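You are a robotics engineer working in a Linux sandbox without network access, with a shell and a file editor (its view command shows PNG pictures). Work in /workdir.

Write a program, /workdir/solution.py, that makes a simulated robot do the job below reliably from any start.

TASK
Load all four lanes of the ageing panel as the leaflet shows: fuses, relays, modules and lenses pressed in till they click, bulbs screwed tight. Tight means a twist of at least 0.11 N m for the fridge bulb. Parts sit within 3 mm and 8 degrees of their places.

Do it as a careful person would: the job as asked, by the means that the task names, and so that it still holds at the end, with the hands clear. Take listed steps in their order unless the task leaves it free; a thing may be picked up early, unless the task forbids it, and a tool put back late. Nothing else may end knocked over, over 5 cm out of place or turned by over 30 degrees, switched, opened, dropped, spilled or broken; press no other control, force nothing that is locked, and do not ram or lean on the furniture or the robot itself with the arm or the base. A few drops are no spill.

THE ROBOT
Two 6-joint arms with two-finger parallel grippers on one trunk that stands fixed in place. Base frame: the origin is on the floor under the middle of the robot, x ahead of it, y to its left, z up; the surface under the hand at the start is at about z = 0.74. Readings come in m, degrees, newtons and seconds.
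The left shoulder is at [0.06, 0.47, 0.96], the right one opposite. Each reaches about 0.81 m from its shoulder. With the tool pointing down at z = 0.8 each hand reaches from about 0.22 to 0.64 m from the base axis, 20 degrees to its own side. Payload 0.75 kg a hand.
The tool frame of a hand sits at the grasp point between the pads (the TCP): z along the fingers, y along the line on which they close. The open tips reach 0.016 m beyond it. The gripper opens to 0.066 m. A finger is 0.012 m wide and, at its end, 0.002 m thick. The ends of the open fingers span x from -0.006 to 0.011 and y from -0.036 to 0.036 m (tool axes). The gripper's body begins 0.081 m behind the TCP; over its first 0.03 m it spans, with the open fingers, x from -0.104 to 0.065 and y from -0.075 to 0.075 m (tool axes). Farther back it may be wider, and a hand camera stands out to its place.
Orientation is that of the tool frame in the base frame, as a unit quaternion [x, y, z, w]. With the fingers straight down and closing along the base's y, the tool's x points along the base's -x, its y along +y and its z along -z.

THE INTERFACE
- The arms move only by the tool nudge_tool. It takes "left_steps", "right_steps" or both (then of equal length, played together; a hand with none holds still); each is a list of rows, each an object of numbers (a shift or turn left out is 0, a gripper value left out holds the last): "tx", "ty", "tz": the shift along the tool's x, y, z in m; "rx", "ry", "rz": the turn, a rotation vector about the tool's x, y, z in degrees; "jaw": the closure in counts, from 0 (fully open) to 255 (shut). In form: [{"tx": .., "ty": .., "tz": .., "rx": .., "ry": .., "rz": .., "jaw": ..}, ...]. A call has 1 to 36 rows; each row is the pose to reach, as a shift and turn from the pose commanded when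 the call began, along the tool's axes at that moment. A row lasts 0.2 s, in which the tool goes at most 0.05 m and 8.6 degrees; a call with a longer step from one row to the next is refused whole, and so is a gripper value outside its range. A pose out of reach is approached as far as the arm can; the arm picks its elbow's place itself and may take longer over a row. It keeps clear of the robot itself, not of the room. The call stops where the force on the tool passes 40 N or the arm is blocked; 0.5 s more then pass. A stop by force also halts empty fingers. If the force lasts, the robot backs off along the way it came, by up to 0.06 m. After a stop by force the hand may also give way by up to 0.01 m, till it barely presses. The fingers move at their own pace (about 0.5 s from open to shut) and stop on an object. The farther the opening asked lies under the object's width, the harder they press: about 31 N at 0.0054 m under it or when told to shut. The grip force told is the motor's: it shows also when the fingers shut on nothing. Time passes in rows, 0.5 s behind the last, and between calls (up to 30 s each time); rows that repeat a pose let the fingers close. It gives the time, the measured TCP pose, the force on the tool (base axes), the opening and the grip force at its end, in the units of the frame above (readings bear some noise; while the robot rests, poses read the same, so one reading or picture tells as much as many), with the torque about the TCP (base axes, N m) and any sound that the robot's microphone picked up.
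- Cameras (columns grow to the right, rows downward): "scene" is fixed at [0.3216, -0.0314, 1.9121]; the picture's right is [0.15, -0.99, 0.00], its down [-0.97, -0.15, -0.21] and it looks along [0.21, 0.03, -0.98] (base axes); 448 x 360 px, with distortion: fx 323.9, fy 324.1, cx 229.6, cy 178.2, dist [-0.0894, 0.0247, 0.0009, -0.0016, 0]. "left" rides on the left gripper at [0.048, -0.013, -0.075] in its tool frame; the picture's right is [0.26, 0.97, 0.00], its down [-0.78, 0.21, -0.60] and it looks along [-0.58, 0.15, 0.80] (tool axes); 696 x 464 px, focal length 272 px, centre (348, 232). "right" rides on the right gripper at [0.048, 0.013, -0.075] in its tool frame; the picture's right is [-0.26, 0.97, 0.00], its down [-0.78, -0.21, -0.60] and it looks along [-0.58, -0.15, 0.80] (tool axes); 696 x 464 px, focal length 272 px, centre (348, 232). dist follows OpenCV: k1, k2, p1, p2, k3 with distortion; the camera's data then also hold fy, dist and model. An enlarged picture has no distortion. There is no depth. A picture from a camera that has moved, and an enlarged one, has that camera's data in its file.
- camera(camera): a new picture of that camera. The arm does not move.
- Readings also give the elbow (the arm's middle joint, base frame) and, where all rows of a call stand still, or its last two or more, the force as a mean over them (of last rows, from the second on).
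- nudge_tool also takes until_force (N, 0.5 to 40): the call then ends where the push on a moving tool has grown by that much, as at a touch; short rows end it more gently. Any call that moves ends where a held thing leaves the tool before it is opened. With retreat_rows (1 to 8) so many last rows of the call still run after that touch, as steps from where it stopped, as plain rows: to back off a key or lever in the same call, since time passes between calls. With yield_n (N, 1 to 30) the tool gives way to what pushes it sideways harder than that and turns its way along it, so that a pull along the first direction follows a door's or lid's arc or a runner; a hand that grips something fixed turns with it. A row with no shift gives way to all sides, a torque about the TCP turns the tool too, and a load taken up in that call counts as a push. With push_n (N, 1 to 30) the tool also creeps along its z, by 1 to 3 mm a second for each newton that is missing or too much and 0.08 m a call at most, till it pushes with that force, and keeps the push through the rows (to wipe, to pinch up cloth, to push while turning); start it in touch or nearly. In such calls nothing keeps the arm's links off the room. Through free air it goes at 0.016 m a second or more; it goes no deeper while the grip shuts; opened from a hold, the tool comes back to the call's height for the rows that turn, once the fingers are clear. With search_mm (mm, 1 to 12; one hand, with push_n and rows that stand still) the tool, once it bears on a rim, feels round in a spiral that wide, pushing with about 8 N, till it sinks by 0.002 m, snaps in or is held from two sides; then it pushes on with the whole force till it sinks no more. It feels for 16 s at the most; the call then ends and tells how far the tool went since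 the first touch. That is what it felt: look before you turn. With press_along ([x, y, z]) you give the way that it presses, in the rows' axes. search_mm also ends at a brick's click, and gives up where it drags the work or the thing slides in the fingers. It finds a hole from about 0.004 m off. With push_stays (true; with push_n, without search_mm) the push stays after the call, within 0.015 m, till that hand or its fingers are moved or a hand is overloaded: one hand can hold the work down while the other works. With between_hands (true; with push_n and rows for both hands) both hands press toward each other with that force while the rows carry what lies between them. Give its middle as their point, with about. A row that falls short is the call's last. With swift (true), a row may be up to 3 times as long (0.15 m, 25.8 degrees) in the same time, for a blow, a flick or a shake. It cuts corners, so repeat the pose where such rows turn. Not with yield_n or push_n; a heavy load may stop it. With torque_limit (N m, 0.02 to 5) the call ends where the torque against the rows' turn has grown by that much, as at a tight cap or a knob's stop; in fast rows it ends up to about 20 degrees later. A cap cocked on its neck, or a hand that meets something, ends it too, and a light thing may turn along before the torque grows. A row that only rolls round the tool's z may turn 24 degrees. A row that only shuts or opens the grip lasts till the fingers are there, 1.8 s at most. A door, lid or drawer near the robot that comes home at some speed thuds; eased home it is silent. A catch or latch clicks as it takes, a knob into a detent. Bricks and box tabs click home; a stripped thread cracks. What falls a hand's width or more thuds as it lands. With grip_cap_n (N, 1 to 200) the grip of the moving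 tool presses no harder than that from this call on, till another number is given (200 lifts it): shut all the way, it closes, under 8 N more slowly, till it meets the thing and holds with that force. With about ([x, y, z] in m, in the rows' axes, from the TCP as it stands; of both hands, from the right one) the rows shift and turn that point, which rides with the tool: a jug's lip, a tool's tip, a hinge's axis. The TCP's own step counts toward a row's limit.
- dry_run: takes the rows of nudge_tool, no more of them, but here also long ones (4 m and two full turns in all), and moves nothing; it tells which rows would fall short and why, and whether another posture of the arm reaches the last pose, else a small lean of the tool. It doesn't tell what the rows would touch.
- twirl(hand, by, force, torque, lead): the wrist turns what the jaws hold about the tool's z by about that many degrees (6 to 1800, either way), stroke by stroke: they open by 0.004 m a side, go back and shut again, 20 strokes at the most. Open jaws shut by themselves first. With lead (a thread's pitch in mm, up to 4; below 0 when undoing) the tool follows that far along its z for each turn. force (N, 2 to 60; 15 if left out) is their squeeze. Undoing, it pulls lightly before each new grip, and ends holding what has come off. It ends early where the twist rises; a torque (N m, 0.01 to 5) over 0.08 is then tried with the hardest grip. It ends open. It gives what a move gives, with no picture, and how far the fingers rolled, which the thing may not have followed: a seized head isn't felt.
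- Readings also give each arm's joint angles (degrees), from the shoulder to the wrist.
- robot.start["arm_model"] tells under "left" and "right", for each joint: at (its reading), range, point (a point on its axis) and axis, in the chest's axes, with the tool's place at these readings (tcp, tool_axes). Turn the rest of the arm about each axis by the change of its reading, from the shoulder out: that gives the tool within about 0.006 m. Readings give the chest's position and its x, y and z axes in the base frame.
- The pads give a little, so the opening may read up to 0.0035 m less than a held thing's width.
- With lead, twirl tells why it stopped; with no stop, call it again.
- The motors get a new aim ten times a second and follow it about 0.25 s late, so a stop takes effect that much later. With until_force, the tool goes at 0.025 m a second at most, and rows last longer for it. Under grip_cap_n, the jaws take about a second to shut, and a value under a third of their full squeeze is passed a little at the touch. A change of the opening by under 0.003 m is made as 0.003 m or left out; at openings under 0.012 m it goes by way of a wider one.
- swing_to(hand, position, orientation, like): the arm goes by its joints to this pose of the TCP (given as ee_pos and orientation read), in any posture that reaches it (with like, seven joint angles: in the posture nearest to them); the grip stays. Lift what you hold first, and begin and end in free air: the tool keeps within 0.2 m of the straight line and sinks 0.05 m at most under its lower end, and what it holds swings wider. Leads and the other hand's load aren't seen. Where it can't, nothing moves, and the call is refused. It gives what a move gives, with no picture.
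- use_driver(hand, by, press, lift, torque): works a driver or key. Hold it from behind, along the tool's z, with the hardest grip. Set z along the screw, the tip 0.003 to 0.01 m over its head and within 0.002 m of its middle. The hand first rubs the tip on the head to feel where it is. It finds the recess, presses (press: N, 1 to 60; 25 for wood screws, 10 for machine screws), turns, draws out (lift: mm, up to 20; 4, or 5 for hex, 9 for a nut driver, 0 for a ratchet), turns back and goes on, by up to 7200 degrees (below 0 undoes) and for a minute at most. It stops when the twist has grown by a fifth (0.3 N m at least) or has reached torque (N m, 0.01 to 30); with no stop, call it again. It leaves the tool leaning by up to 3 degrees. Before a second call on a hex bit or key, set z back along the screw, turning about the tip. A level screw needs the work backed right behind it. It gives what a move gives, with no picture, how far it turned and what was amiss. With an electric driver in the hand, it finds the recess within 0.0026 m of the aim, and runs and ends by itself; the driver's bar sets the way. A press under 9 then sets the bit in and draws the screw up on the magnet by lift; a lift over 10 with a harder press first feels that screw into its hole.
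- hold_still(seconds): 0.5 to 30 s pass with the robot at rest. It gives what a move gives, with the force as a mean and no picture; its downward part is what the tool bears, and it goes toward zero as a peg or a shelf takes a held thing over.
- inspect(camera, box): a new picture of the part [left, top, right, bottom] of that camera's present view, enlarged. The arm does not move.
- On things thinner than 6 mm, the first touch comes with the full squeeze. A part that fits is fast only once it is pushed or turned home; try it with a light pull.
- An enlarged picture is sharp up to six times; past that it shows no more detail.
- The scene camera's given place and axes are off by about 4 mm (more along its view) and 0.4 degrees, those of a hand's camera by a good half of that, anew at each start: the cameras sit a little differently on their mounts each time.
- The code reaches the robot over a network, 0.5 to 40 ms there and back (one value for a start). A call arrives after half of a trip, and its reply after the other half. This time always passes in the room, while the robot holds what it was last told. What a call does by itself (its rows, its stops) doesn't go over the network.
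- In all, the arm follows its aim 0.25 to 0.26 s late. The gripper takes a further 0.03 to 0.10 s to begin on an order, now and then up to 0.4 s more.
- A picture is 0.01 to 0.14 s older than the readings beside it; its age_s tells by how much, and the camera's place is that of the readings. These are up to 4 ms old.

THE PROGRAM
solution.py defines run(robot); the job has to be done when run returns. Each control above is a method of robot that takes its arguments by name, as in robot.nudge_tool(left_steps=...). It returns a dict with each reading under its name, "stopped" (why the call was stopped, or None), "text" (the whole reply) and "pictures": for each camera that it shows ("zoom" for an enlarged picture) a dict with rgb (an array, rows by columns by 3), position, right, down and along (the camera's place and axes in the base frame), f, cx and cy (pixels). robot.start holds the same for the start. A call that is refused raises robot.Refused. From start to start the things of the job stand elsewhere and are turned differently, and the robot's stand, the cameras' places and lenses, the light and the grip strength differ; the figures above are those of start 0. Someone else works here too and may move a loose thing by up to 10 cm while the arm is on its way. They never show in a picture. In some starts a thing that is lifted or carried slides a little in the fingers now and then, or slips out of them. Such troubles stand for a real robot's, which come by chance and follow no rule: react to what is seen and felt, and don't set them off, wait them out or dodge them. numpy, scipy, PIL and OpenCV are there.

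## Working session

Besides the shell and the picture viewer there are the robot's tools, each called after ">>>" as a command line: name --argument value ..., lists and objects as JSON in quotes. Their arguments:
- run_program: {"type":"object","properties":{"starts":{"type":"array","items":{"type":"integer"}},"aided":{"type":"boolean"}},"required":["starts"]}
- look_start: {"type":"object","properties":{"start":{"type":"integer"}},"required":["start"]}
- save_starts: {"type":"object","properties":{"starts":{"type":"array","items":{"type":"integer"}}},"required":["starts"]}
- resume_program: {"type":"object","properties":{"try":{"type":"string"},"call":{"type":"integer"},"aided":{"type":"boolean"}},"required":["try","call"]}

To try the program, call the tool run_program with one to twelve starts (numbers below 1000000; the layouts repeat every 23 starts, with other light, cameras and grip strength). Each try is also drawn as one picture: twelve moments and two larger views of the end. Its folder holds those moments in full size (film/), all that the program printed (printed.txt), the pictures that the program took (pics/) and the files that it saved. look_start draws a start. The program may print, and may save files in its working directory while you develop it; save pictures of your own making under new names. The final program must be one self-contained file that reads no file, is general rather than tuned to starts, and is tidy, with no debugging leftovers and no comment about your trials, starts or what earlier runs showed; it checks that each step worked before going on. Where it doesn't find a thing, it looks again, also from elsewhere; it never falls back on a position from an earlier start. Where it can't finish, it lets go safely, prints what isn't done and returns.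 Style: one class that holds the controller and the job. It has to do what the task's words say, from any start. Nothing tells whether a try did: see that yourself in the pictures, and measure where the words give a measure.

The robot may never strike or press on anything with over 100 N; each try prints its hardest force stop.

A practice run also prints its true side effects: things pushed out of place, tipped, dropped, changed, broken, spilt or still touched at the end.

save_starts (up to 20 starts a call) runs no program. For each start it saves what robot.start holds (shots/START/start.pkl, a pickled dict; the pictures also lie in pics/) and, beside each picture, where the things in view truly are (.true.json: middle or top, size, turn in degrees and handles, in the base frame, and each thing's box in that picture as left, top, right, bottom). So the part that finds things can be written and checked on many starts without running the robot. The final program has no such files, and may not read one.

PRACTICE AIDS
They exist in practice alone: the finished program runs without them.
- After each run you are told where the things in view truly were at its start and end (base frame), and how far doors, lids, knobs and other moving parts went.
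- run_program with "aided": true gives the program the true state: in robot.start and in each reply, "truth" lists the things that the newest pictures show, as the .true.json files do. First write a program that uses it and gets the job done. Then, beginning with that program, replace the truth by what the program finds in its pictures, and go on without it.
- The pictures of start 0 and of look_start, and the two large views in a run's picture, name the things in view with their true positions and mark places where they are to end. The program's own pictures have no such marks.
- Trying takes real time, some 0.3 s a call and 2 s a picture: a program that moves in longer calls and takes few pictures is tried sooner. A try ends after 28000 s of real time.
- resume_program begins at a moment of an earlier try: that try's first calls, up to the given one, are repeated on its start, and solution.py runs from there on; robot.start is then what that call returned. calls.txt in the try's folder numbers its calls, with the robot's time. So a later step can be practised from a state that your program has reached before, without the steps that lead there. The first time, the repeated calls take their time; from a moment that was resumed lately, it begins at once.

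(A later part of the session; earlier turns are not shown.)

>>> run_program --starts '[2300,2301,2302,2303,2304,2305,2306,2307,2308,2309,2310,2311]'

```text
start 2300: the program ran to its end; ended at 1994 s after 1201 calls; force stops 0; side effects: none; picture: runs/056_start2300/film.png
truly, at the start (base frame, m): banded fuse middle [0.544, 0.303, 0.753], turned 12.0 degrees; banded fuse middle [0.556, 0.247, 0.753], turned 12.0 degrees; banded fuse middle [0.567, 0.192, 0.753], turned 12.0 degrees; banded fuse middle [0.579, 0.133, 0.753], turned 12.0 degrees; blue relay middle [0.349, 0.263, 0.758], turned -117.0 degrees; black relay middle [0.361, 0.069, 0.758], turned -86.0 degrees; black relay middle [0.352, 0.02, 0.758], turned -123.0 degrees; blue relay middle [0.471, 0.199, 0.758], turned -109.0 degrees; chip module middle [0.446, -0.334, 0.746], turned -121.0 degrees; chip module middle [0.511, -0.371, 0.746], turned -100.0 degrees; chip module middle [0.393, -0.405, 0.746], turned -88.0 degrees; chip module middle [0.421, -0.515, 0.746], turned -80.0 degrees; clear lens middle [0.584, -0.338, 0.751], turned -86.0 degrees; orange lens middle [0.683, -0.37, 0.751], turned -106.0 degrees; clear lens middle [0.587, -0.444, 0.751], turned -91.0 degrees; orange lens middle [0.662, -0.528, 0.751], turned -76.0 degrees
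truly, at the end (base frame, m): banded fuse middle [0.521, 0.006, 0.775], turned -90.0 degrees; banded fuse middle [0.521, -0.065, 0.775], turned -90.0 degrees; banded fuse middle [0.521, -0.136, 0.775], turned -90.0 degrees; banded fuse middle [0.521, -0.206, 0.775], turned -90.0 degrees; blue relay middle [0.563, 0.005, 0.783], turned 91.0 degrees; black relay middle [0.563, -0.066, 0.783], turned -91.0 degrees; black relay middle [0.563, -0.135, 0.782], turned 90.0 degrees; blue relay middle [0.563, -0.205, 0.783], turned -89.0 degrees; chip module middle [0.469, 0.005, 0.771], turned 90.0 degrees; chip module middle [0.469, -0.135, 0.771], turned -90.0 degrees; clear lens middle [0.469, 0.005, 0.776], turned -90.0 degrees; orange lens middle [0.469, -0.065, 0.776], turned 90.0 degrees; clear lens middle [0.469, -0.135, 0.776], turned -90.0 degrees; orange lens middle [0.469, -0.205, 0.776], turned -91.0 degrees; fridge bulb middle [0.611, 0.005, 0.799], turned -155.0 degrees; fridge bulb middle [0.611, -0.065, 0.799], turned 160.0 degrees
All four lanes are loaded.

start 2301: the program ran to its end; ended at 1884 s after 1131 calls; force stops 0; side effects: none; picture: runs/056_start2301/film.png
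truly, at the start (base frame, m): banded fuse middle [0.542, 0.314, 0.753], turned 12.0 degrees; banded fuse middle [0.554, 0.257, 0.753], turned 12.0 degrees; banded fuse middle [0.565, 0.202, 0.753], turned 12.0 degrees; banded fuse middle [0.578, 0.143, 0.753], turned 12.0 degrees; blue relay middle [0.44, 0.195, 0.758], turned -71.0 degrees; black relay middle [0.379, 0.057, 0.758], turned -88.0 degrees; black relay middle [0.423, 0.144, 0.758], turned -70.0 degrees; blue relay middle [0.384, 0.225, 0.758], turned -90.0 degrees; chip module middle [0.375, -0.322, 0.746], turned -53.0 degrees; chip module middle [0.394, -0.396, 0.746], turned -94.0 degrees; chip module middle [0.511, -0.327, 0.746], turned -92.0 degrees; chip module middle [0.407, -0.548, 0.746], turned -56.0 degrees; clear lens middle [0.594, -0.306, 0.751], turned -98.0 degrees; orange lens middle [0.716, -0.414, 0.751], turned -96.0 degrees; clear lens middle [0.594, -0.392, 0.751], turned -121.0 degrees; orange lens middle [0.629, -0.469, 0.751], turned -70.0 degrees
truly, at the end (base frame, m): banded fuse middle [0.521, 0.004, 0.775], turned -90.0 degrees; banded fuse middle [0.521, -0.065, 0.775], turned -90.0 degrees; banded fuse middle [0.521, -0.136, 0.775], turned -90.0 degrees; banded fuse middle [0.521, -0.205, 0.775], turned -90.0 degrees; blue relay middle [0.563, -0.205, 0.783], turned -89.0 degrees; black relay middle [0.563, -0.134, 0.783], turned -89.0 degrees; black relay middle [0.563, -0.066, 0.783], turned -90.0 degrees; blue relay middle [0.564, 0.006, 0.783], turned -89.0 degrees; chip module middle [0.469, 0.005, 0.771], turned -90.0 degrees; chip module middle [0.469, -0.135, 0.771], turned -90.0 degrees; clear lens middle [0.469, 0.005, 0.776], turned 90.0 degrees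; orange lens middle [0.469, -0.065, 0.776], turned -91.0 degrees; clear lens middle [0.469, -0.135, 0.776], turned 90.0 degrees; orange lens middle [0.469, -0.205, 0.776], turned -90.0 degrees; fridge bulb middle [0.611, 0.005, 0.799], turned -167.0 degrees; fridge bulb middle [0.611, -0.065, 0.799], turned 176.0 degrees
All four lanes are loaded.

start 2302: the program ran to its end; ended at 2117 s after 1217 calls; force stops 0; side effects: none; picture: runs/056_start2302/film.png
truly, at the start (base frame, m): banded fuse middle [0.538, 0.327, 0.753], turned 3.0 degrees; banded fuse middle [0.542, 0.269, 0.753], turned 3.0 degrees; banded fuse middle [0.545, 0.213, 0.753], turned 3.0 degrees; banded fuse middle [0.549, 0.153, 0.753], turned 3.0 degrees; blue relay middle [0.393, 0.329, 0.758], turned -84.0 degrees; black relay middle [0.402, 0.157, 0.758], turned -88.0 degrees; black relay middle [0.447, 0.096, 0.758], turned -69.0 degrees; blue relay middle [0.473, 0.194, 0.758], turned -103.0 degrees; chip module middle [0.504, -0.331, 0.746], turned -111.0 degrees; chip module middle [0.435, -0.288, 0.746], turned -109.0 degrees; chip module middle [0.457, -0.389, 0.746], turned -103.0 degrees; chip module middle [0.499, -0.514, 0.746], turned -124.0 degrees; clear lens middle [0.631, -0.289, 0.751], turned -73.0 degrees; orange lens middle [0.703, -0.359, 0.751], turned -107.0 degrees; clear lens middle [0.572, -0.413, 0.751], turned -68.0 degrees; orange lens middle [0.723, -0.481, 0.751], turned -101.0 degrees
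truly, at the end (base frame, m): banded fuse middle [0.521, 0.005, 0.775], turned -90.0 degrees; banded fuse middle [0.521, -0.066, 0.775], turned -90.0 degrees; banded fuse middle [0.521, -0.136, 0.775], turned -90.0 degrees; banded fuse middle [0.521, -0.206, 0.775], turned -90.0 degrees; blue relay middle [0.564, 0.005, 0.783], turned -90.0 degrees; black relay middle [0.563, -0.065, 0.783], turned -91.0 degrees; black relay middle [0.563, -0.136, 0.783], turned -91.0 degrees; blue relay middle [0.563, -0.205, 0.782], turned -89.0 degrees; chip module middle [0.469, 0.005, 0.771], turned 89.0 degrees; chip module middle [0.469, -0.135, 0.771], turned 90.0 degrees; clear lens middle [0.469, 0.005, 0.776], turned -91.0 degrees; orange lens middle [0.469, -0.065, 0.776], turned 89.0 degrees; clear lens middle [0.469, -0.135, 0.776], turned -91.0 degrees; orange lens middle [0.469, -0.205, 0.776], turned -91.0 degrees; fridge bulb middle [0.611, 0.005, 0.799], turned -136.0 degrees; fridge bulb middle [0.611, -0.065, 0.799], turned -151.0 degrees
All four lanes are loaded.

start 2303: the program ran to its end; ended at 2021 s after 1271 calls; force stops 1, the hardest at 40 N; side effects: none; picture: runs/056_start2303/film.png
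truly, at the start (base frame, m): banded fuse middle [0.543, 0.304, 0.753], turned 7.0 degrees; banded fuse middle [0.55, 0.247, 0.753], turned 7.0 degrees; banded fuse middle [0.557, 0.191, 0.753], turned 7.0 degrees; banded fuse middle [0.564, 0.131, 0.753], turned 7.0 degrees; blue relay middle [0.398, 0.282, 0.758], turned -78.0 degrees; black relay middle [0.372, 0.081, 0.758], turned -88.0 degrees; black relay middle [0.468, 0.095, 0.758], turned -92.0 degrees; blue relay middle [0.486, 0.158, 0.758], turned -60.0 degrees; chip module middle [0.506, -0.333, 0.746], turned -73.0 degrees; chip module middle [0.435, -0.415, 0.746], turned -92.0 degrees; chip module middle [0.512, -0.42, 0.746], turned -66.0 degrees; chip module middle [0.391, -0.471, 0.746], turned -60.0 degrees; clear lens middle [0.596, -0.341, 0.751], turned -86.0 degrees; orange lens middle [0.683, -0.355, 0.751], turned -71.0 degrees; clear lens middle [0.657, -0.43, 0.751], turned -79.0 degrees; orange lens middle [0.576, -0.488, 0.751], turned -61.0 degrees
truly, at the end (base frame, m): banded fuse middle [0.521, 0.005, 0.775], turned -90.0 degrees; banded fuse middle [0.521, -0.066, 0.775], turned -90.0 degrees; banded fuse middle [0.521, -0.136, 0.775], turned -90.0 degrees; banded fuse middle [0.521, -0.205, 0.775], turned -90.0 degrees; blue relay middle [0.563, 0.005, 0.782], turned -90.0 degrees; black relay middle [0.562, -0.135, 0.783], turned -90.0 degrees; black relay middle [0.563, -0.066, 0.783], turned -90.0 degrees; blue relay middle [0.563, -0.205, 0.782], turned -88.0 degrees; chip module middle [0.469, 0.005, 0.771], turned -89.0 degrees; chip module middle [0.469, -0.135, 0.771], turned -90.0 degrees; clear lens middle [0.469, 0.005, 0.776], turned -91.0 degrees; orange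 lens middle [0.469, -0.065, 0.776], turned -90.0 degrees; clear lens middle [0.469, -0.135, 0.776], turned -90.0 degrees; orange lens middle [0.469, -0.205, 0.776], turned -90.0 degrees; fridge bulb middle [0.611, 0.005, 0.799], turned -160.0 degrees; fridge bulb middle [0.611, -0.065, 0.799], turned -164.0 degrees
All four lanes are loaded.

start 2304: the program ran to its end; ended at 2201 s after 1344 calls; force stops 0; side effects: none; picture: runs/056_start2304/film.png
truly, at the start (base frame, m): banded fuse middle [0.567, 0.3, 0.753], turned -10.0 degrees; banded fuse middle [0.557, 0.243, 0.753], turned -10.0 degrees; banded fuse middle [0.548, 0.188, 0.753], turned -10.0 degrees; banded fuse middle [0.538, 0.129, 0.753], turned -10.0 degrees; blue relay middle [0.35, 0.166, 0.758], turned -101.0 degrees; black relay middle [0.416, 0.111, 0.758], turned -119.0 degrees; black relay middle [0.47, 0.097, 0.758], turned -75.0 degrees; blue relay middle [0.428, 0.226, 0.758], turned -121.0 degrees; chip module middle [0.442, -0.306, 0.746], turned -62.0 degrees; chip module middle [0.41, -0.417, 0.746], turned -59.0 degrees; chip module middle [0.521, -0.37, 0.746], turned -77.0 degrees; chip module middle [0.473, -0.553, 0.746], turned -119.0 degrees; clear lens middle [0.603, -0.3, 0.751], turned -74.0 degrees; orange lens middle [0.672, -0.466, 0.751], turned -104.0 degrees; clear lens middle [0.59, -0.382, 0.751], turned -89.0 degrees; orange lens middle [0.462, -0.484, 0.751], turned -79.0 degrees
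truly, at the end (base frame, m): banded fuse middle [0.521, 0.005, 0.775], turned -90.0 degrees; banded fuse middle [0.521, -0.066, 0.775], turned -90.0 degrees; banded fuse middle [0.521, -0.136, 0.775], turned -90.0 degrees; banded fuse middle [0.521, -0.205, 0.775], turned -90.0 degrees; blue relay middle [0.563, -0.205, 0.783], turned 91.0 degrees; black relay middle [0.562, -0.065, 0.783], turned 89.0 degrees; black relay middle [0.563, -0.135, 0.782], turned -91.0 degrees; blue relay middle [0.564, 0.006, 0.783], turned 91.0 degrees; chip module middle [0.469, 0.005, 0.771], turned -90.0 degrees; chip module middle [0.469, -0.135, 0.771], turned -90.0 degrees; clear lens middle [0.469, 0.005, 0.776], turned -90.0 degrees; orange lens middle [0.469, -0.065, 0.776], turned 90.0 degrees; clear lens middle [0.469, -0.135, 0.776], turned -90.0 degrees; orange lens middle [0.469, -0.205, 0.776], turned -90.0 degrees; fridge bulb middle [0.611, 0.005, 0.799], turned -149.0 degrees; fridge bulb middle [0.611, -0.065, 0.799], turned -180.0 degrees
All four lanes are loaded.

start 2305: the program ran to its end; ended at 2123 s after 1270 calls; force stops 0; side effects: none; picture: runs/056_start2305/film.png
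truly, at the start (base frame, m): banded fuse middle [0.571, 0.308, 0.753], turned -3.0 degrees; banded fuse middle [0.568, 0.25, 0.753], turned -3.0 degrees; banded fuse middle [0.565, 0.195, 0.753], turned -3.0 degrees; banded fuse middle [0.562, 0.135, 0.753], turned -3.0 degrees; blue relay middle [0.447, 0.3, 0.758], turned -97.0 degrees; black relay middle [0.396, 0.142, 0.758], turned -109.0 degrees; black relay middle [0.441, 0.099, 0.758], turned -98.0 degrees; blue relay middle [0.369, 0.202, 0.758], turned -95.0 degrees; chip module middle [0.429, -0.309, 0.746], turned -55.0 degrees; chip module middle [0.375, -0.391, 0.746], turned -115.0 degrees; chip module middle [0.475, -0.455, 0.746], turned -54.0 degrees; chip module middle [0.47, -0.389, 0.746], turned -55.0 degrees; clear lens middle [0.658, -0.335, 0.751], turned -76.0 degrees; orange lens middle [0.692, -0.431, 0.751], turned -113.0 degrees; clear lens middle [0.557, -0.381, 0.751], turned -92.0 degrees; orange lens middle [0.527, -0.521, 0.751], turned -107.0 degrees
truly, at the end (base frame, m): banded fuse middle [0.521, 0.005, 0.775], turned -90.0 degrees; banded fuse middle [0.521, -0.066, 0.775], turned -90.0 degrees; banded fuse middle [0.521, -0.135, 0.775], turned -90.0 degrees; banded fuse middle [0.521, -0.206, 0.775], turned -90.0 degrees; blue relay middle [0.563, 0.006, 0.783], turned 91.0 degrees; black relay middle [0.564, -0.066, 0.783], turned 89.0 degrees; black relay middle [0.562, -0.135, 0.785], turned 91.0 degrees; blue relay middle [0.563, -0.205, 0.782], turned -88.0 degrees; chip module middle [0.469, 0.005, 0.771], turned -90.0 degrees; chip module middle [0.469, -0.135, 0.771], turned -90.0 degrees; clear lens middle [0.469, 0.005, 0.776], turned -90.0 degrees; orange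 lens middle [0.469, -0.065, 0.776], turned 90.0 degrees; clear lens middle [0.469, -0.135, 0.776], turned -90.0 degrees; orange lens middle [0.469, -0.205, 0.776], turned 91.0 degrees; fridge bulb middle [0.611, 0.005, 0.799], turned -167.0 degrees; fridge bulb middle [0.611, -0.065, 0.799], turned -169.0 degrees
All four lanes are loaded.

start 2306: the program ran to its end; ended at 2056 s after 1234 calls; force stops 0; side effects: none; picture: runs/056_start2306/film.png
truly, at the start (base frame, m): banded fuse middle [0.547, 0.312, 0.753], turned 11.0 degrees; banded fuse middle [0.558, 0.255, 0.753], turned 11.0 degrees; banded fuse middle [0.569, 0.201, 0.753], turned 11.0 degrees; banded fuse middle [0.581, 0.142, 0.753], turned 11.0 degrees; blue relay middle [0.364, 0.18, 0.758], turned -94.0 degrees; black relay middle [0.386, 0.073, 0.758], turned -98.0 degrees; black relay middle [0.446, 0.171, 0.758], turned -60.0 degrees; blue relay middle [0.441, 0.233, 0.758], turned -121.0 degrees; chip module middle [0.508, -0.328, 0.746], turned -91.0 degrees; chip module middle [0.489, -0.395, 0.746], turned -110.0 degrees; chip module middle [0.377, -0.34, 0.746], turned -93.0 degrees; chip module middle [0.485, -0.501, 0.746], turned -56.0 degrees; clear lens middle [0.643, -0.296, 0.751], turned -94.0 degrees; orange lens middle [0.72, -0.394, 0.751], turned -82.0 degrees; clear lens middle [0.608, -0.39, 0.751], turned -97.0 degrees; orange lens middle [0.635, -0.488, 0.751], turned -116.0 degrees
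truly, at the end (base frame, m): banded fuse middle [0.521, 0.006, 0.775], turned -90.0 degrees; banded fuse middle [0.521, -0.065, 0.775], turned -90.0 degrees; banded fuse middle [0.521, -0.136, 0.775], turned -90.0 degrees; banded fuse middle [0.521, -0.205, 0.775], turned -90.0 degrees; blue relay middle [0.563, -0.205, 0.782], turned -88.0 degrees; black relay middle [0.563, -0.134, 0.783], turned 91.0 degrees; black relay middle [0.563, -0.065, 0.783], turned -91.0 degrees; blue relay middle [0.563, 0.006, 0.783], turned 91.0 degrees; chip module middle [0.469, 0.005, 0.771], turned -89.0 degrees; chip module middle [0.469, -0.135, 0.771], turned -90.0 degrees; clear lens middle [0.469, 0.005, 0.776], turned -91.0 degrees; orange lens middle [0.469, -0.065, 0.776], turned -91.0 degrees; clear lens middle [0.469, -0.135, 0.776], turned -90.0 degrees; orange lens middle [0.469, -0.205, 0.776], turned 90.0 degrees; fridge bulb middle [0.611, 0.005, 0.799], turned -77.0 degrees; fridge bulb middle [0.611, -0.065, 0.799], turned -175.0 degrees
All four lanes are loaded.

start 2307: the program ran to its end; ended at 1971 s after 1179 calls; force stops 0; side effects: none; picture: runs/056_start2307/film.png
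truly, at the start (base frame, m): banded fuse middle [0.546, 0.323, 0.753], turned 8.0 degrees; banded fuse middle [0.554, 0.266, 0.753], turned 8.0 degrees; banded fuse middle [0.562, 0.21, 0.753], turned 8.0 degrees; banded fuse middle [0.571, 0.151, 0.753], turned 8.0 degrees; blue relay middle [0.369, 0.214, 0.758], turned -121.0 degrees; black relay middle [0.438, 0.122, 0.758], turned -108.0 degrees; black relay middle [0.489, 0.147, 0.758], turned -68.0 degrees; blue relay middle [0.431, 0.214, 0.758], turned -117.0 degrees; chip module middle [0.375, -0.268, 0.746], turned -77.0 degrees; chip module middle [0.511, -0.381, 0.746], turned -53.0 degrees; chip module middle [0.413, -0.451, 0.746], turned -91.0 degrees; chip module middle [0.45, -0.501, 0.746], turned -79.0 degrees; clear lens middle [0.685, -0.328, 0.751], turned -89.0 degrees; orange lens middle [0.713, -0.418, 0.751], turned -110.0 degrees; clear lens middle [0.563, -0.31, 0.751], turned -79.0 degrees; orange lens middle [0.626, -0.538, 0.751], turned -89.0 degrees
truly, at the end (base frame, m): banded fuse middle [0.521, 0.006, 0.775], turned -90.0 degrees; banded fuse middle [0.521, -0.064, 0.775], turned -90.0 degrees; banded fuse middle [0.521, -0.136, 0.775], turned -90.0 degrees; banded fuse middle [0.521, -0.206, 0.775], turned -90.0 degrees; blue relay middle [0.562, 0.005, 0.783], turned 89.0 degrees; black relay middle [0.563, -0.134, 0.783], turned 91.0 degrees; black relay middle [0.563, -0.065, 0.782], turned -92.0 degrees; blue relay middle [0.563, -0.205, 0.782], turned 92.0 degrees; chip module middle [0.469, 0.005, 0.771], turned -90.0 degrees; chip module middle [0.469, -0.135, 0.771], turned -90.0 degrees; clear lens middle [0.469, 0.005, 0.776], turned -91.0 degrees; orange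 lens middle [0.469, -0.065, 0.776], turned 90.0 degrees; clear lens middle [0.469, -0.135, 0.776], turned -90.0 degrees; orange lens middle [0.469, -0.205, 0.776], turned -90.0 degrees; fridge bulb middle [0.611, 0.005, 0.799], turned -85.0 degrees; fridge bulb middle [0.611, -0.065, 0.799], turned -161.0 degrees
All four lanes are loaded.

start 2308: the program ran to its end; ended at 1984 s after 1189 calls; force stops 0; side effects: none; picture: runs/056_start2308/film.png
truly, at the start (base frame, m): banded fuse middle [0.578, 0.293, 0.753], turned -2.0 degrees; banded fuse middle [0.576, 0.235, 0.753], turned -2.0 degrees; banded fuse middle [0.574, 0.179, 0.753], turned -2.0 degrees; banded fuse middle [0.573, 0.119, 0.753], turned -2.0 degrees; blue relay middle [0.441, 0.292, 0.758], turned -115.0 degrees; black relay middle [0.366, 0.162, 0.758], turned -95.0 degrees; black relay middle [0.434, 0.168, 0.758], turned -72.0 degrees; blue relay middle [0.505, 0.232, 0.758], turned -104.0 degrees; chip module middle [0.52, -0.341, 0.746], turned -82.0 degrees; chip module middle [0.417, -0.359, 0.746], turned -116.0 degrees; chip module middle [0.511, -0.459, 0.746], turned -67.0 degrees; chip module middle [0.427, -0.51, 0.746], turned -92.0 degrees; clear lens middle [0.677, -0.319, 0.751], turned -120.0 degrees; orange lens middle [0.687, -0.435, 0.751], turned -125.0 degrees; clear lens middle [0.596, -0.407, 0.751], turned -113.0 degrees; orange lens middle [0.568, -0.555, 0.751], turned -52.0 degrees
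truly, at the end (base frame, m): banded fuse middle [0.521, 0.005, 0.775], turned -90.0 degrees; banded fuse middle [0.521, -0.066, 0.775], turned -90.0 degrees; banded fuse middle [0.521, -0.136, 0.775], turned -90.0 degrees; banded fuse middle [0.521, -0.205, 0.775], turned -90.0 degrees; blue relay middle [0.563, 0.006, 0.783], turned 91.0 degrees; black relay middle [0.562, -0.136, 0.783], turned -89.0 degrees; black relay middle [0.563, -0.065, 0.783], turned -91.0 degrees; blue relay middle [0.563, -0.205, 0.782], turned 92.0 degrees; chip module middle [0.469, 0.005, 0.771], turned -90.0 degrees; chip module middle [0.469, -0.135, 0.771], turned -90.0 degrees; clear lens middle [0.469, 0.005, 0.776], turned 91.0 degrees; orange lens middle [0.469, -0.065, 0.776], turned 89.0 degrees; clear lens middle [0.469, -0.135, 0.776], turned 90.0 degrees; orange lens middle [0.469, -0.205, 0.776], turned -91.0 degrees; fridge bulb middle [0.611, 0.005, 0.799], turned -163.0 degrees; fridge bulb middle [0.611, -0.065, 0.799], turned 176.0 degrees
All four lanes are loaded.

start 2309: the program ran to its end; ended at 2008 s after 1160 calls; force stops 0; side effects: none; picture: runs/056_start2309/film.png
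truly, at the start (base frame, m): banded fuse middle [0.565, 0.336, 0.753], turned 1.0 degrees; banded fuse middle [0.566, 0.278, 0.753], turned 1.0 degrees; banded fuse middle [0.566, 0.222, 0.753], turned 1.0 degrees; banded fuse middle [0.567, 0.162, 0.753], turned 1.0 degrees; blue relay middle [0.381, 0.303, 0.758], turned -58.0 degrees; black relay middle [0.434, 0.15, 0.758], turned -97.0 degrees; black relay middle [0.536, 0.111, 0.758], turned -85.0 degrees; blue relay middle [0.49, 0.159, 0.758], turned -53.0 degrees; chip module middle [0.455, -0.312, 0.746], turned -90.0 degrees; chip module middle [0.384, -0.304, 0.746], turned -63.0 degrees; chip module middle [0.483, -0.406, 0.746], turned -95.0 degrees; chip module middle [0.433, -0.515, 0.746], turned -130.0 degrees; clear lens middle [0.548, -0.328, 0.751], turned -85.0 degrees; orange lens middle [0.552, -0.465, 0.751], turned -83.0 degrees; clear lens middle [0.689, -0.393, 0.751], turned -67.0 degrees; orange lens middle [0.705, -0.548, 0.751], turned -94.0 degrees
truly, at the end (base frame, m): banded fuse middle [0.521, 0.005, 0.775], turned -90.0 degrees; banded fuse middle [0.521, -0.064, 0.775], turned -90.0 degrees; banded fuse middle [0.521, -0.135, 0.775], turned -90.0 degrees; banded fuse middle [0.521, -0.205, 0.775], turned -90.0 degrees; blue relay middle [0.563, 0.006, 0.783], turned -89.0 degrees; black relay middle [0.563, -0.065, 0.783], turned -92.0 degrees; black relay middle [0.563, -0.135, 0.782], turned -91.0 degrees; blue relay middle [0.563, -0.205, 0.782], turned -89.0 degrees; chip module middle [0.469, 0.005, 0.771], turned -90.0 degrees; chip module middle [0.469, -0.135, 0.771], turned 90.0 degrees; clear lens middle [0.469, 0.005, 0.776], turned -89.0 degrees; orange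 lens middle [0.469, -0.065, 0.776], turned -90.0 degrees; clear lens middle [0.469, -0.135, 0.776], turned -91.0 degrees; orange lens middle [0.469, -0.205, 0.776], turned -91.0 degrees; fridge bulb middle [0.611, 0.005, 0.799], turned -104.0 degrees; fridge bulb middle [0.611, -0.065, 0.799], turned 179.0 degrees
All four lanes are loaded.

start 2310: the program ran to its end; ended at 1859 s after 1091 calls; force stops 0; side effects: none; picture: runs/056_start2310/film.png
truly, at the start (base frame, m): banded fuse middle [0.545, 0.341, 0.753], turned 1.0 degrees; banded fuse middle [0.546, 0.283, 0.753], turned 1.0 degrees; banded fuse middle [0.548, 0.227, 0.753], turned 1.0 degrees; banded fuse middle [0.549, 0.167, 0.753], turned 1.0 degrees; blue relay middle [0.403, 0.244, 0.758], turned -71.0 degrees; black relay middle [0.371, 0.06, 0.758], turned -77.0 degrees; black relay middle [0.36, 0.111, 0.758], turned -65.0 degrees; blue relay middle [0.464, 0.273, 0.758], turned -88.0 degrees; chip module middle [0.437, -0.319, 0.746], turned -106.0 degrees; chip module middle [0.528, -0.318, 0.746], turned -79.0 degrees; chip module middle [0.438, -0.404, 0.746], turned -86.0 degrees; chip module middle [0.518, -0.42, 0.746], turned -90.0 degrees; clear lens middle [0.671, -0.343, 0.751], turned -66.0 degrees; orange lens middle [0.647, -0.454, 0.751], turned -83.0 degrees; clear lens middle [0.589, -0.381, 0.751], turned -90.0 degrees; orange lens middle [0.5, -0.544, 0.751], turned -106.0 degrees
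truly, at the end (base frame, m): banded fuse middle [0.521, 0.006, 0.775], turned -90.0 degrees; banded fuse middle [0.521, -0.065, 0.775], turned -90.0 degrees; banded fuse middle [0.521, -0.136, 0.775], turned -90.0 degrees; banded fuse middle [0.521, -0.205, 0.775], turned -90.0 degrees; blue relay middle [0.563, -0.205, 0.782], turned -89.0 degrees; black relay middle [0.563, -0.136, 0.783], turned -89.0 degrees; black relay middle [0.564, -0.066, 0.783], turned -91.0 degrees; blue relay middle [0.563, 0.006, 0.783], turned -89.0 degrees; chip module middle [0.469, 0.005, 0.771], turned -90.0 degrees; chip module middle [0.469, -0.135, 0.771], turned -90.0 degrees; clear lens middle [0.469, 0.005, 0.776], turned -90.0 degrees; orange lens middle [0.469, -0.065, 0.776], turned -91.0 degrees; clear lens middle [0.469, -0.135, 0.776], turned -90.0 degrees; orange lens middle [0.469, -0.205, 0.776], turned -90.0 degrees; fridge bulb middle [0.611, 0.005, 0.799], turned -138.0 degrees; fridge bulb middle [0.611, -0.065, 0.799], turned -154.0 degrees
All four lanes are loaded.

start 2311: the program ran to its end; ended at 2167 s after 1248 calls; force stops 0; side effects: none; picture: runs/056_start2311/film.png
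truly, at the start (base frame, m): banded fuse middle [0.554, 0.309, 0.753], turned -4.0 degrees; banded fuse middle [0.55, 0.251, 0.753], turned -4.0 degrees; banded fuse middle [0.546, 0.196, 0.753], turned -4.0 degrees; banded fuse middle [0.542, 0.136, 0.753], turned -4.0 degrees; blue relay middle [0.405, 0.307, 0.758], turned -60.0 degrees; black relay middle [0.396, 0.107, 0.758], turned -120.0 degrees; black relay middle [0.466, 0.102, 0.758], turned -69.0 degrees; blue relay middle [0.383, 0.229, 0.758], turned -94.0 degrees; chip module middle [0.519, -0.334, 0.746], turned -125.0 degrees; chip module middle [0.422, -0.335, 0.746], turned -51.0 degrees; chip module middle [0.448, -0.434, 0.746], turned -56.0 degrees; chip module middle [0.491, -0.531, 0.746], turned -60.0 degrees; clear lens middle [0.657, -0.321, 0.751], turned -110.0 degrees; orange lens middle [0.671, -0.479, 0.751], turned -124.0 degrees; clear lens middle [0.662, -0.395, 0.751], turned -109.0 degrees; orange lens middle [0.584, -0.549, 0.751], turned -80.0 degrees
truly, at the end (base frame, m): banded fuse middle [0.521, 0.005, 0.775], turned -90.0 degrees; banded fuse middle [0.521, -0.066, 0.775], turned -90.0 degrees; banded fuse middle [0.521, -0.136, 0.775], turned -90.0 degrees; banded fuse middle [0.521, -0.205, 0.775], turned -90.0 degrees; blue relay middle [0.564, 0.006, 0.783], turned -89.0 degrees; black relay middle [0.562, -0.065, 0.783], turned 89.0 degrees; black relay middle [0.563, -0.135, 0.782], turned -91.0 degrees; blue relay middle [0.563, -0.205, 0.782], turned -89.0 degrees; chip module middle [0.469, 0.005, 0.771], turned 89.0 degrees; chip module middle [0.469, -0.135, 0.771], turned -90.0 degrees; clear lens middle [0.469, 0.005, 0.776], turned 91.0 degrees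; orange lens middle [0.469, -0.065, 0.776], turned 89.0 degrees; clear lens middle [0.469, -0.135, 0.776], turned 90.0 degrees; orange lens middle [0.469, -0.205, 0.776], turned -90.0 degrees; fridge bulb middle [0.611, 0.005, 0.799], turned -83.0 degrees; fridge bulb middle [0.611, -0.065, 0.799], turned 164.0 degrees
All four lanes are loaded.
```

```bash
cd /workdir && cmp solution.py dev/final_052.py && echo same; ls runs/056_start2305; cat runs/056_start2305/printed.txt | head; echo; wc -l runs/056_start2305/calls.txt; sed -n 1,5p runs/056_start2305/calls.txt; grep -n -i -E "click|snap|sound" runs/056_start2305/calls.txt | head -40; cat dev/pc.py
```

```text
same
calls.txt
film
film.png
pics
printed.txt
solution.py
All four lanes are loaded.

1270 runs/056_start2305/calls.txt
1 1.7 s swing_to
2 5.3 s swing_to
3 5.3 s inspect
4 5.3 s inspect
5 7.8 s swing_to
"""pc.py run:start:call:before:after ... : the pictures around a call of any run"""
import cv2, glob, os, sys, numpy as np
rows=[]
for a in sys.argv[1:]:
    run,st,n,b,c=a.split(':'); n,b,c=int(n),int(b),int(c); R='/workdir/runs/%s_start%s'%(run,st)
    fs=[f for f in sorted(glob.glob(R+'/pics/*.png'),key=lambda f:int(os.path.basename(f).split('_')[0])) if not os.path.basename(f).startswith('000')]
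    calls=[int(l.split()[0]) for l in open(R+'/calls.txt') if l.split()[3] in('camera','inspect')]
    assert len(calls)==len(fs),(len(calls),len(fs))
    i=sum(k<n for k in calls); row=[]
    for k,f in list(zip(calls,fs))[i-b:i+c]:
        im=cv2.resize(cv2.imread(f),(382,255),interpolation=cv2.INTER_AREA); cv2.putText(im,'%s #%d %s'%(st,k,os.path.basename(f)[:-4]),(4,16),0,0.5,(0,0,255),2); row.append(im)
    rows.append(np.hstack(row))
cv2.imwrite('/workdir/v/a.png',np.vstack(rows))
```

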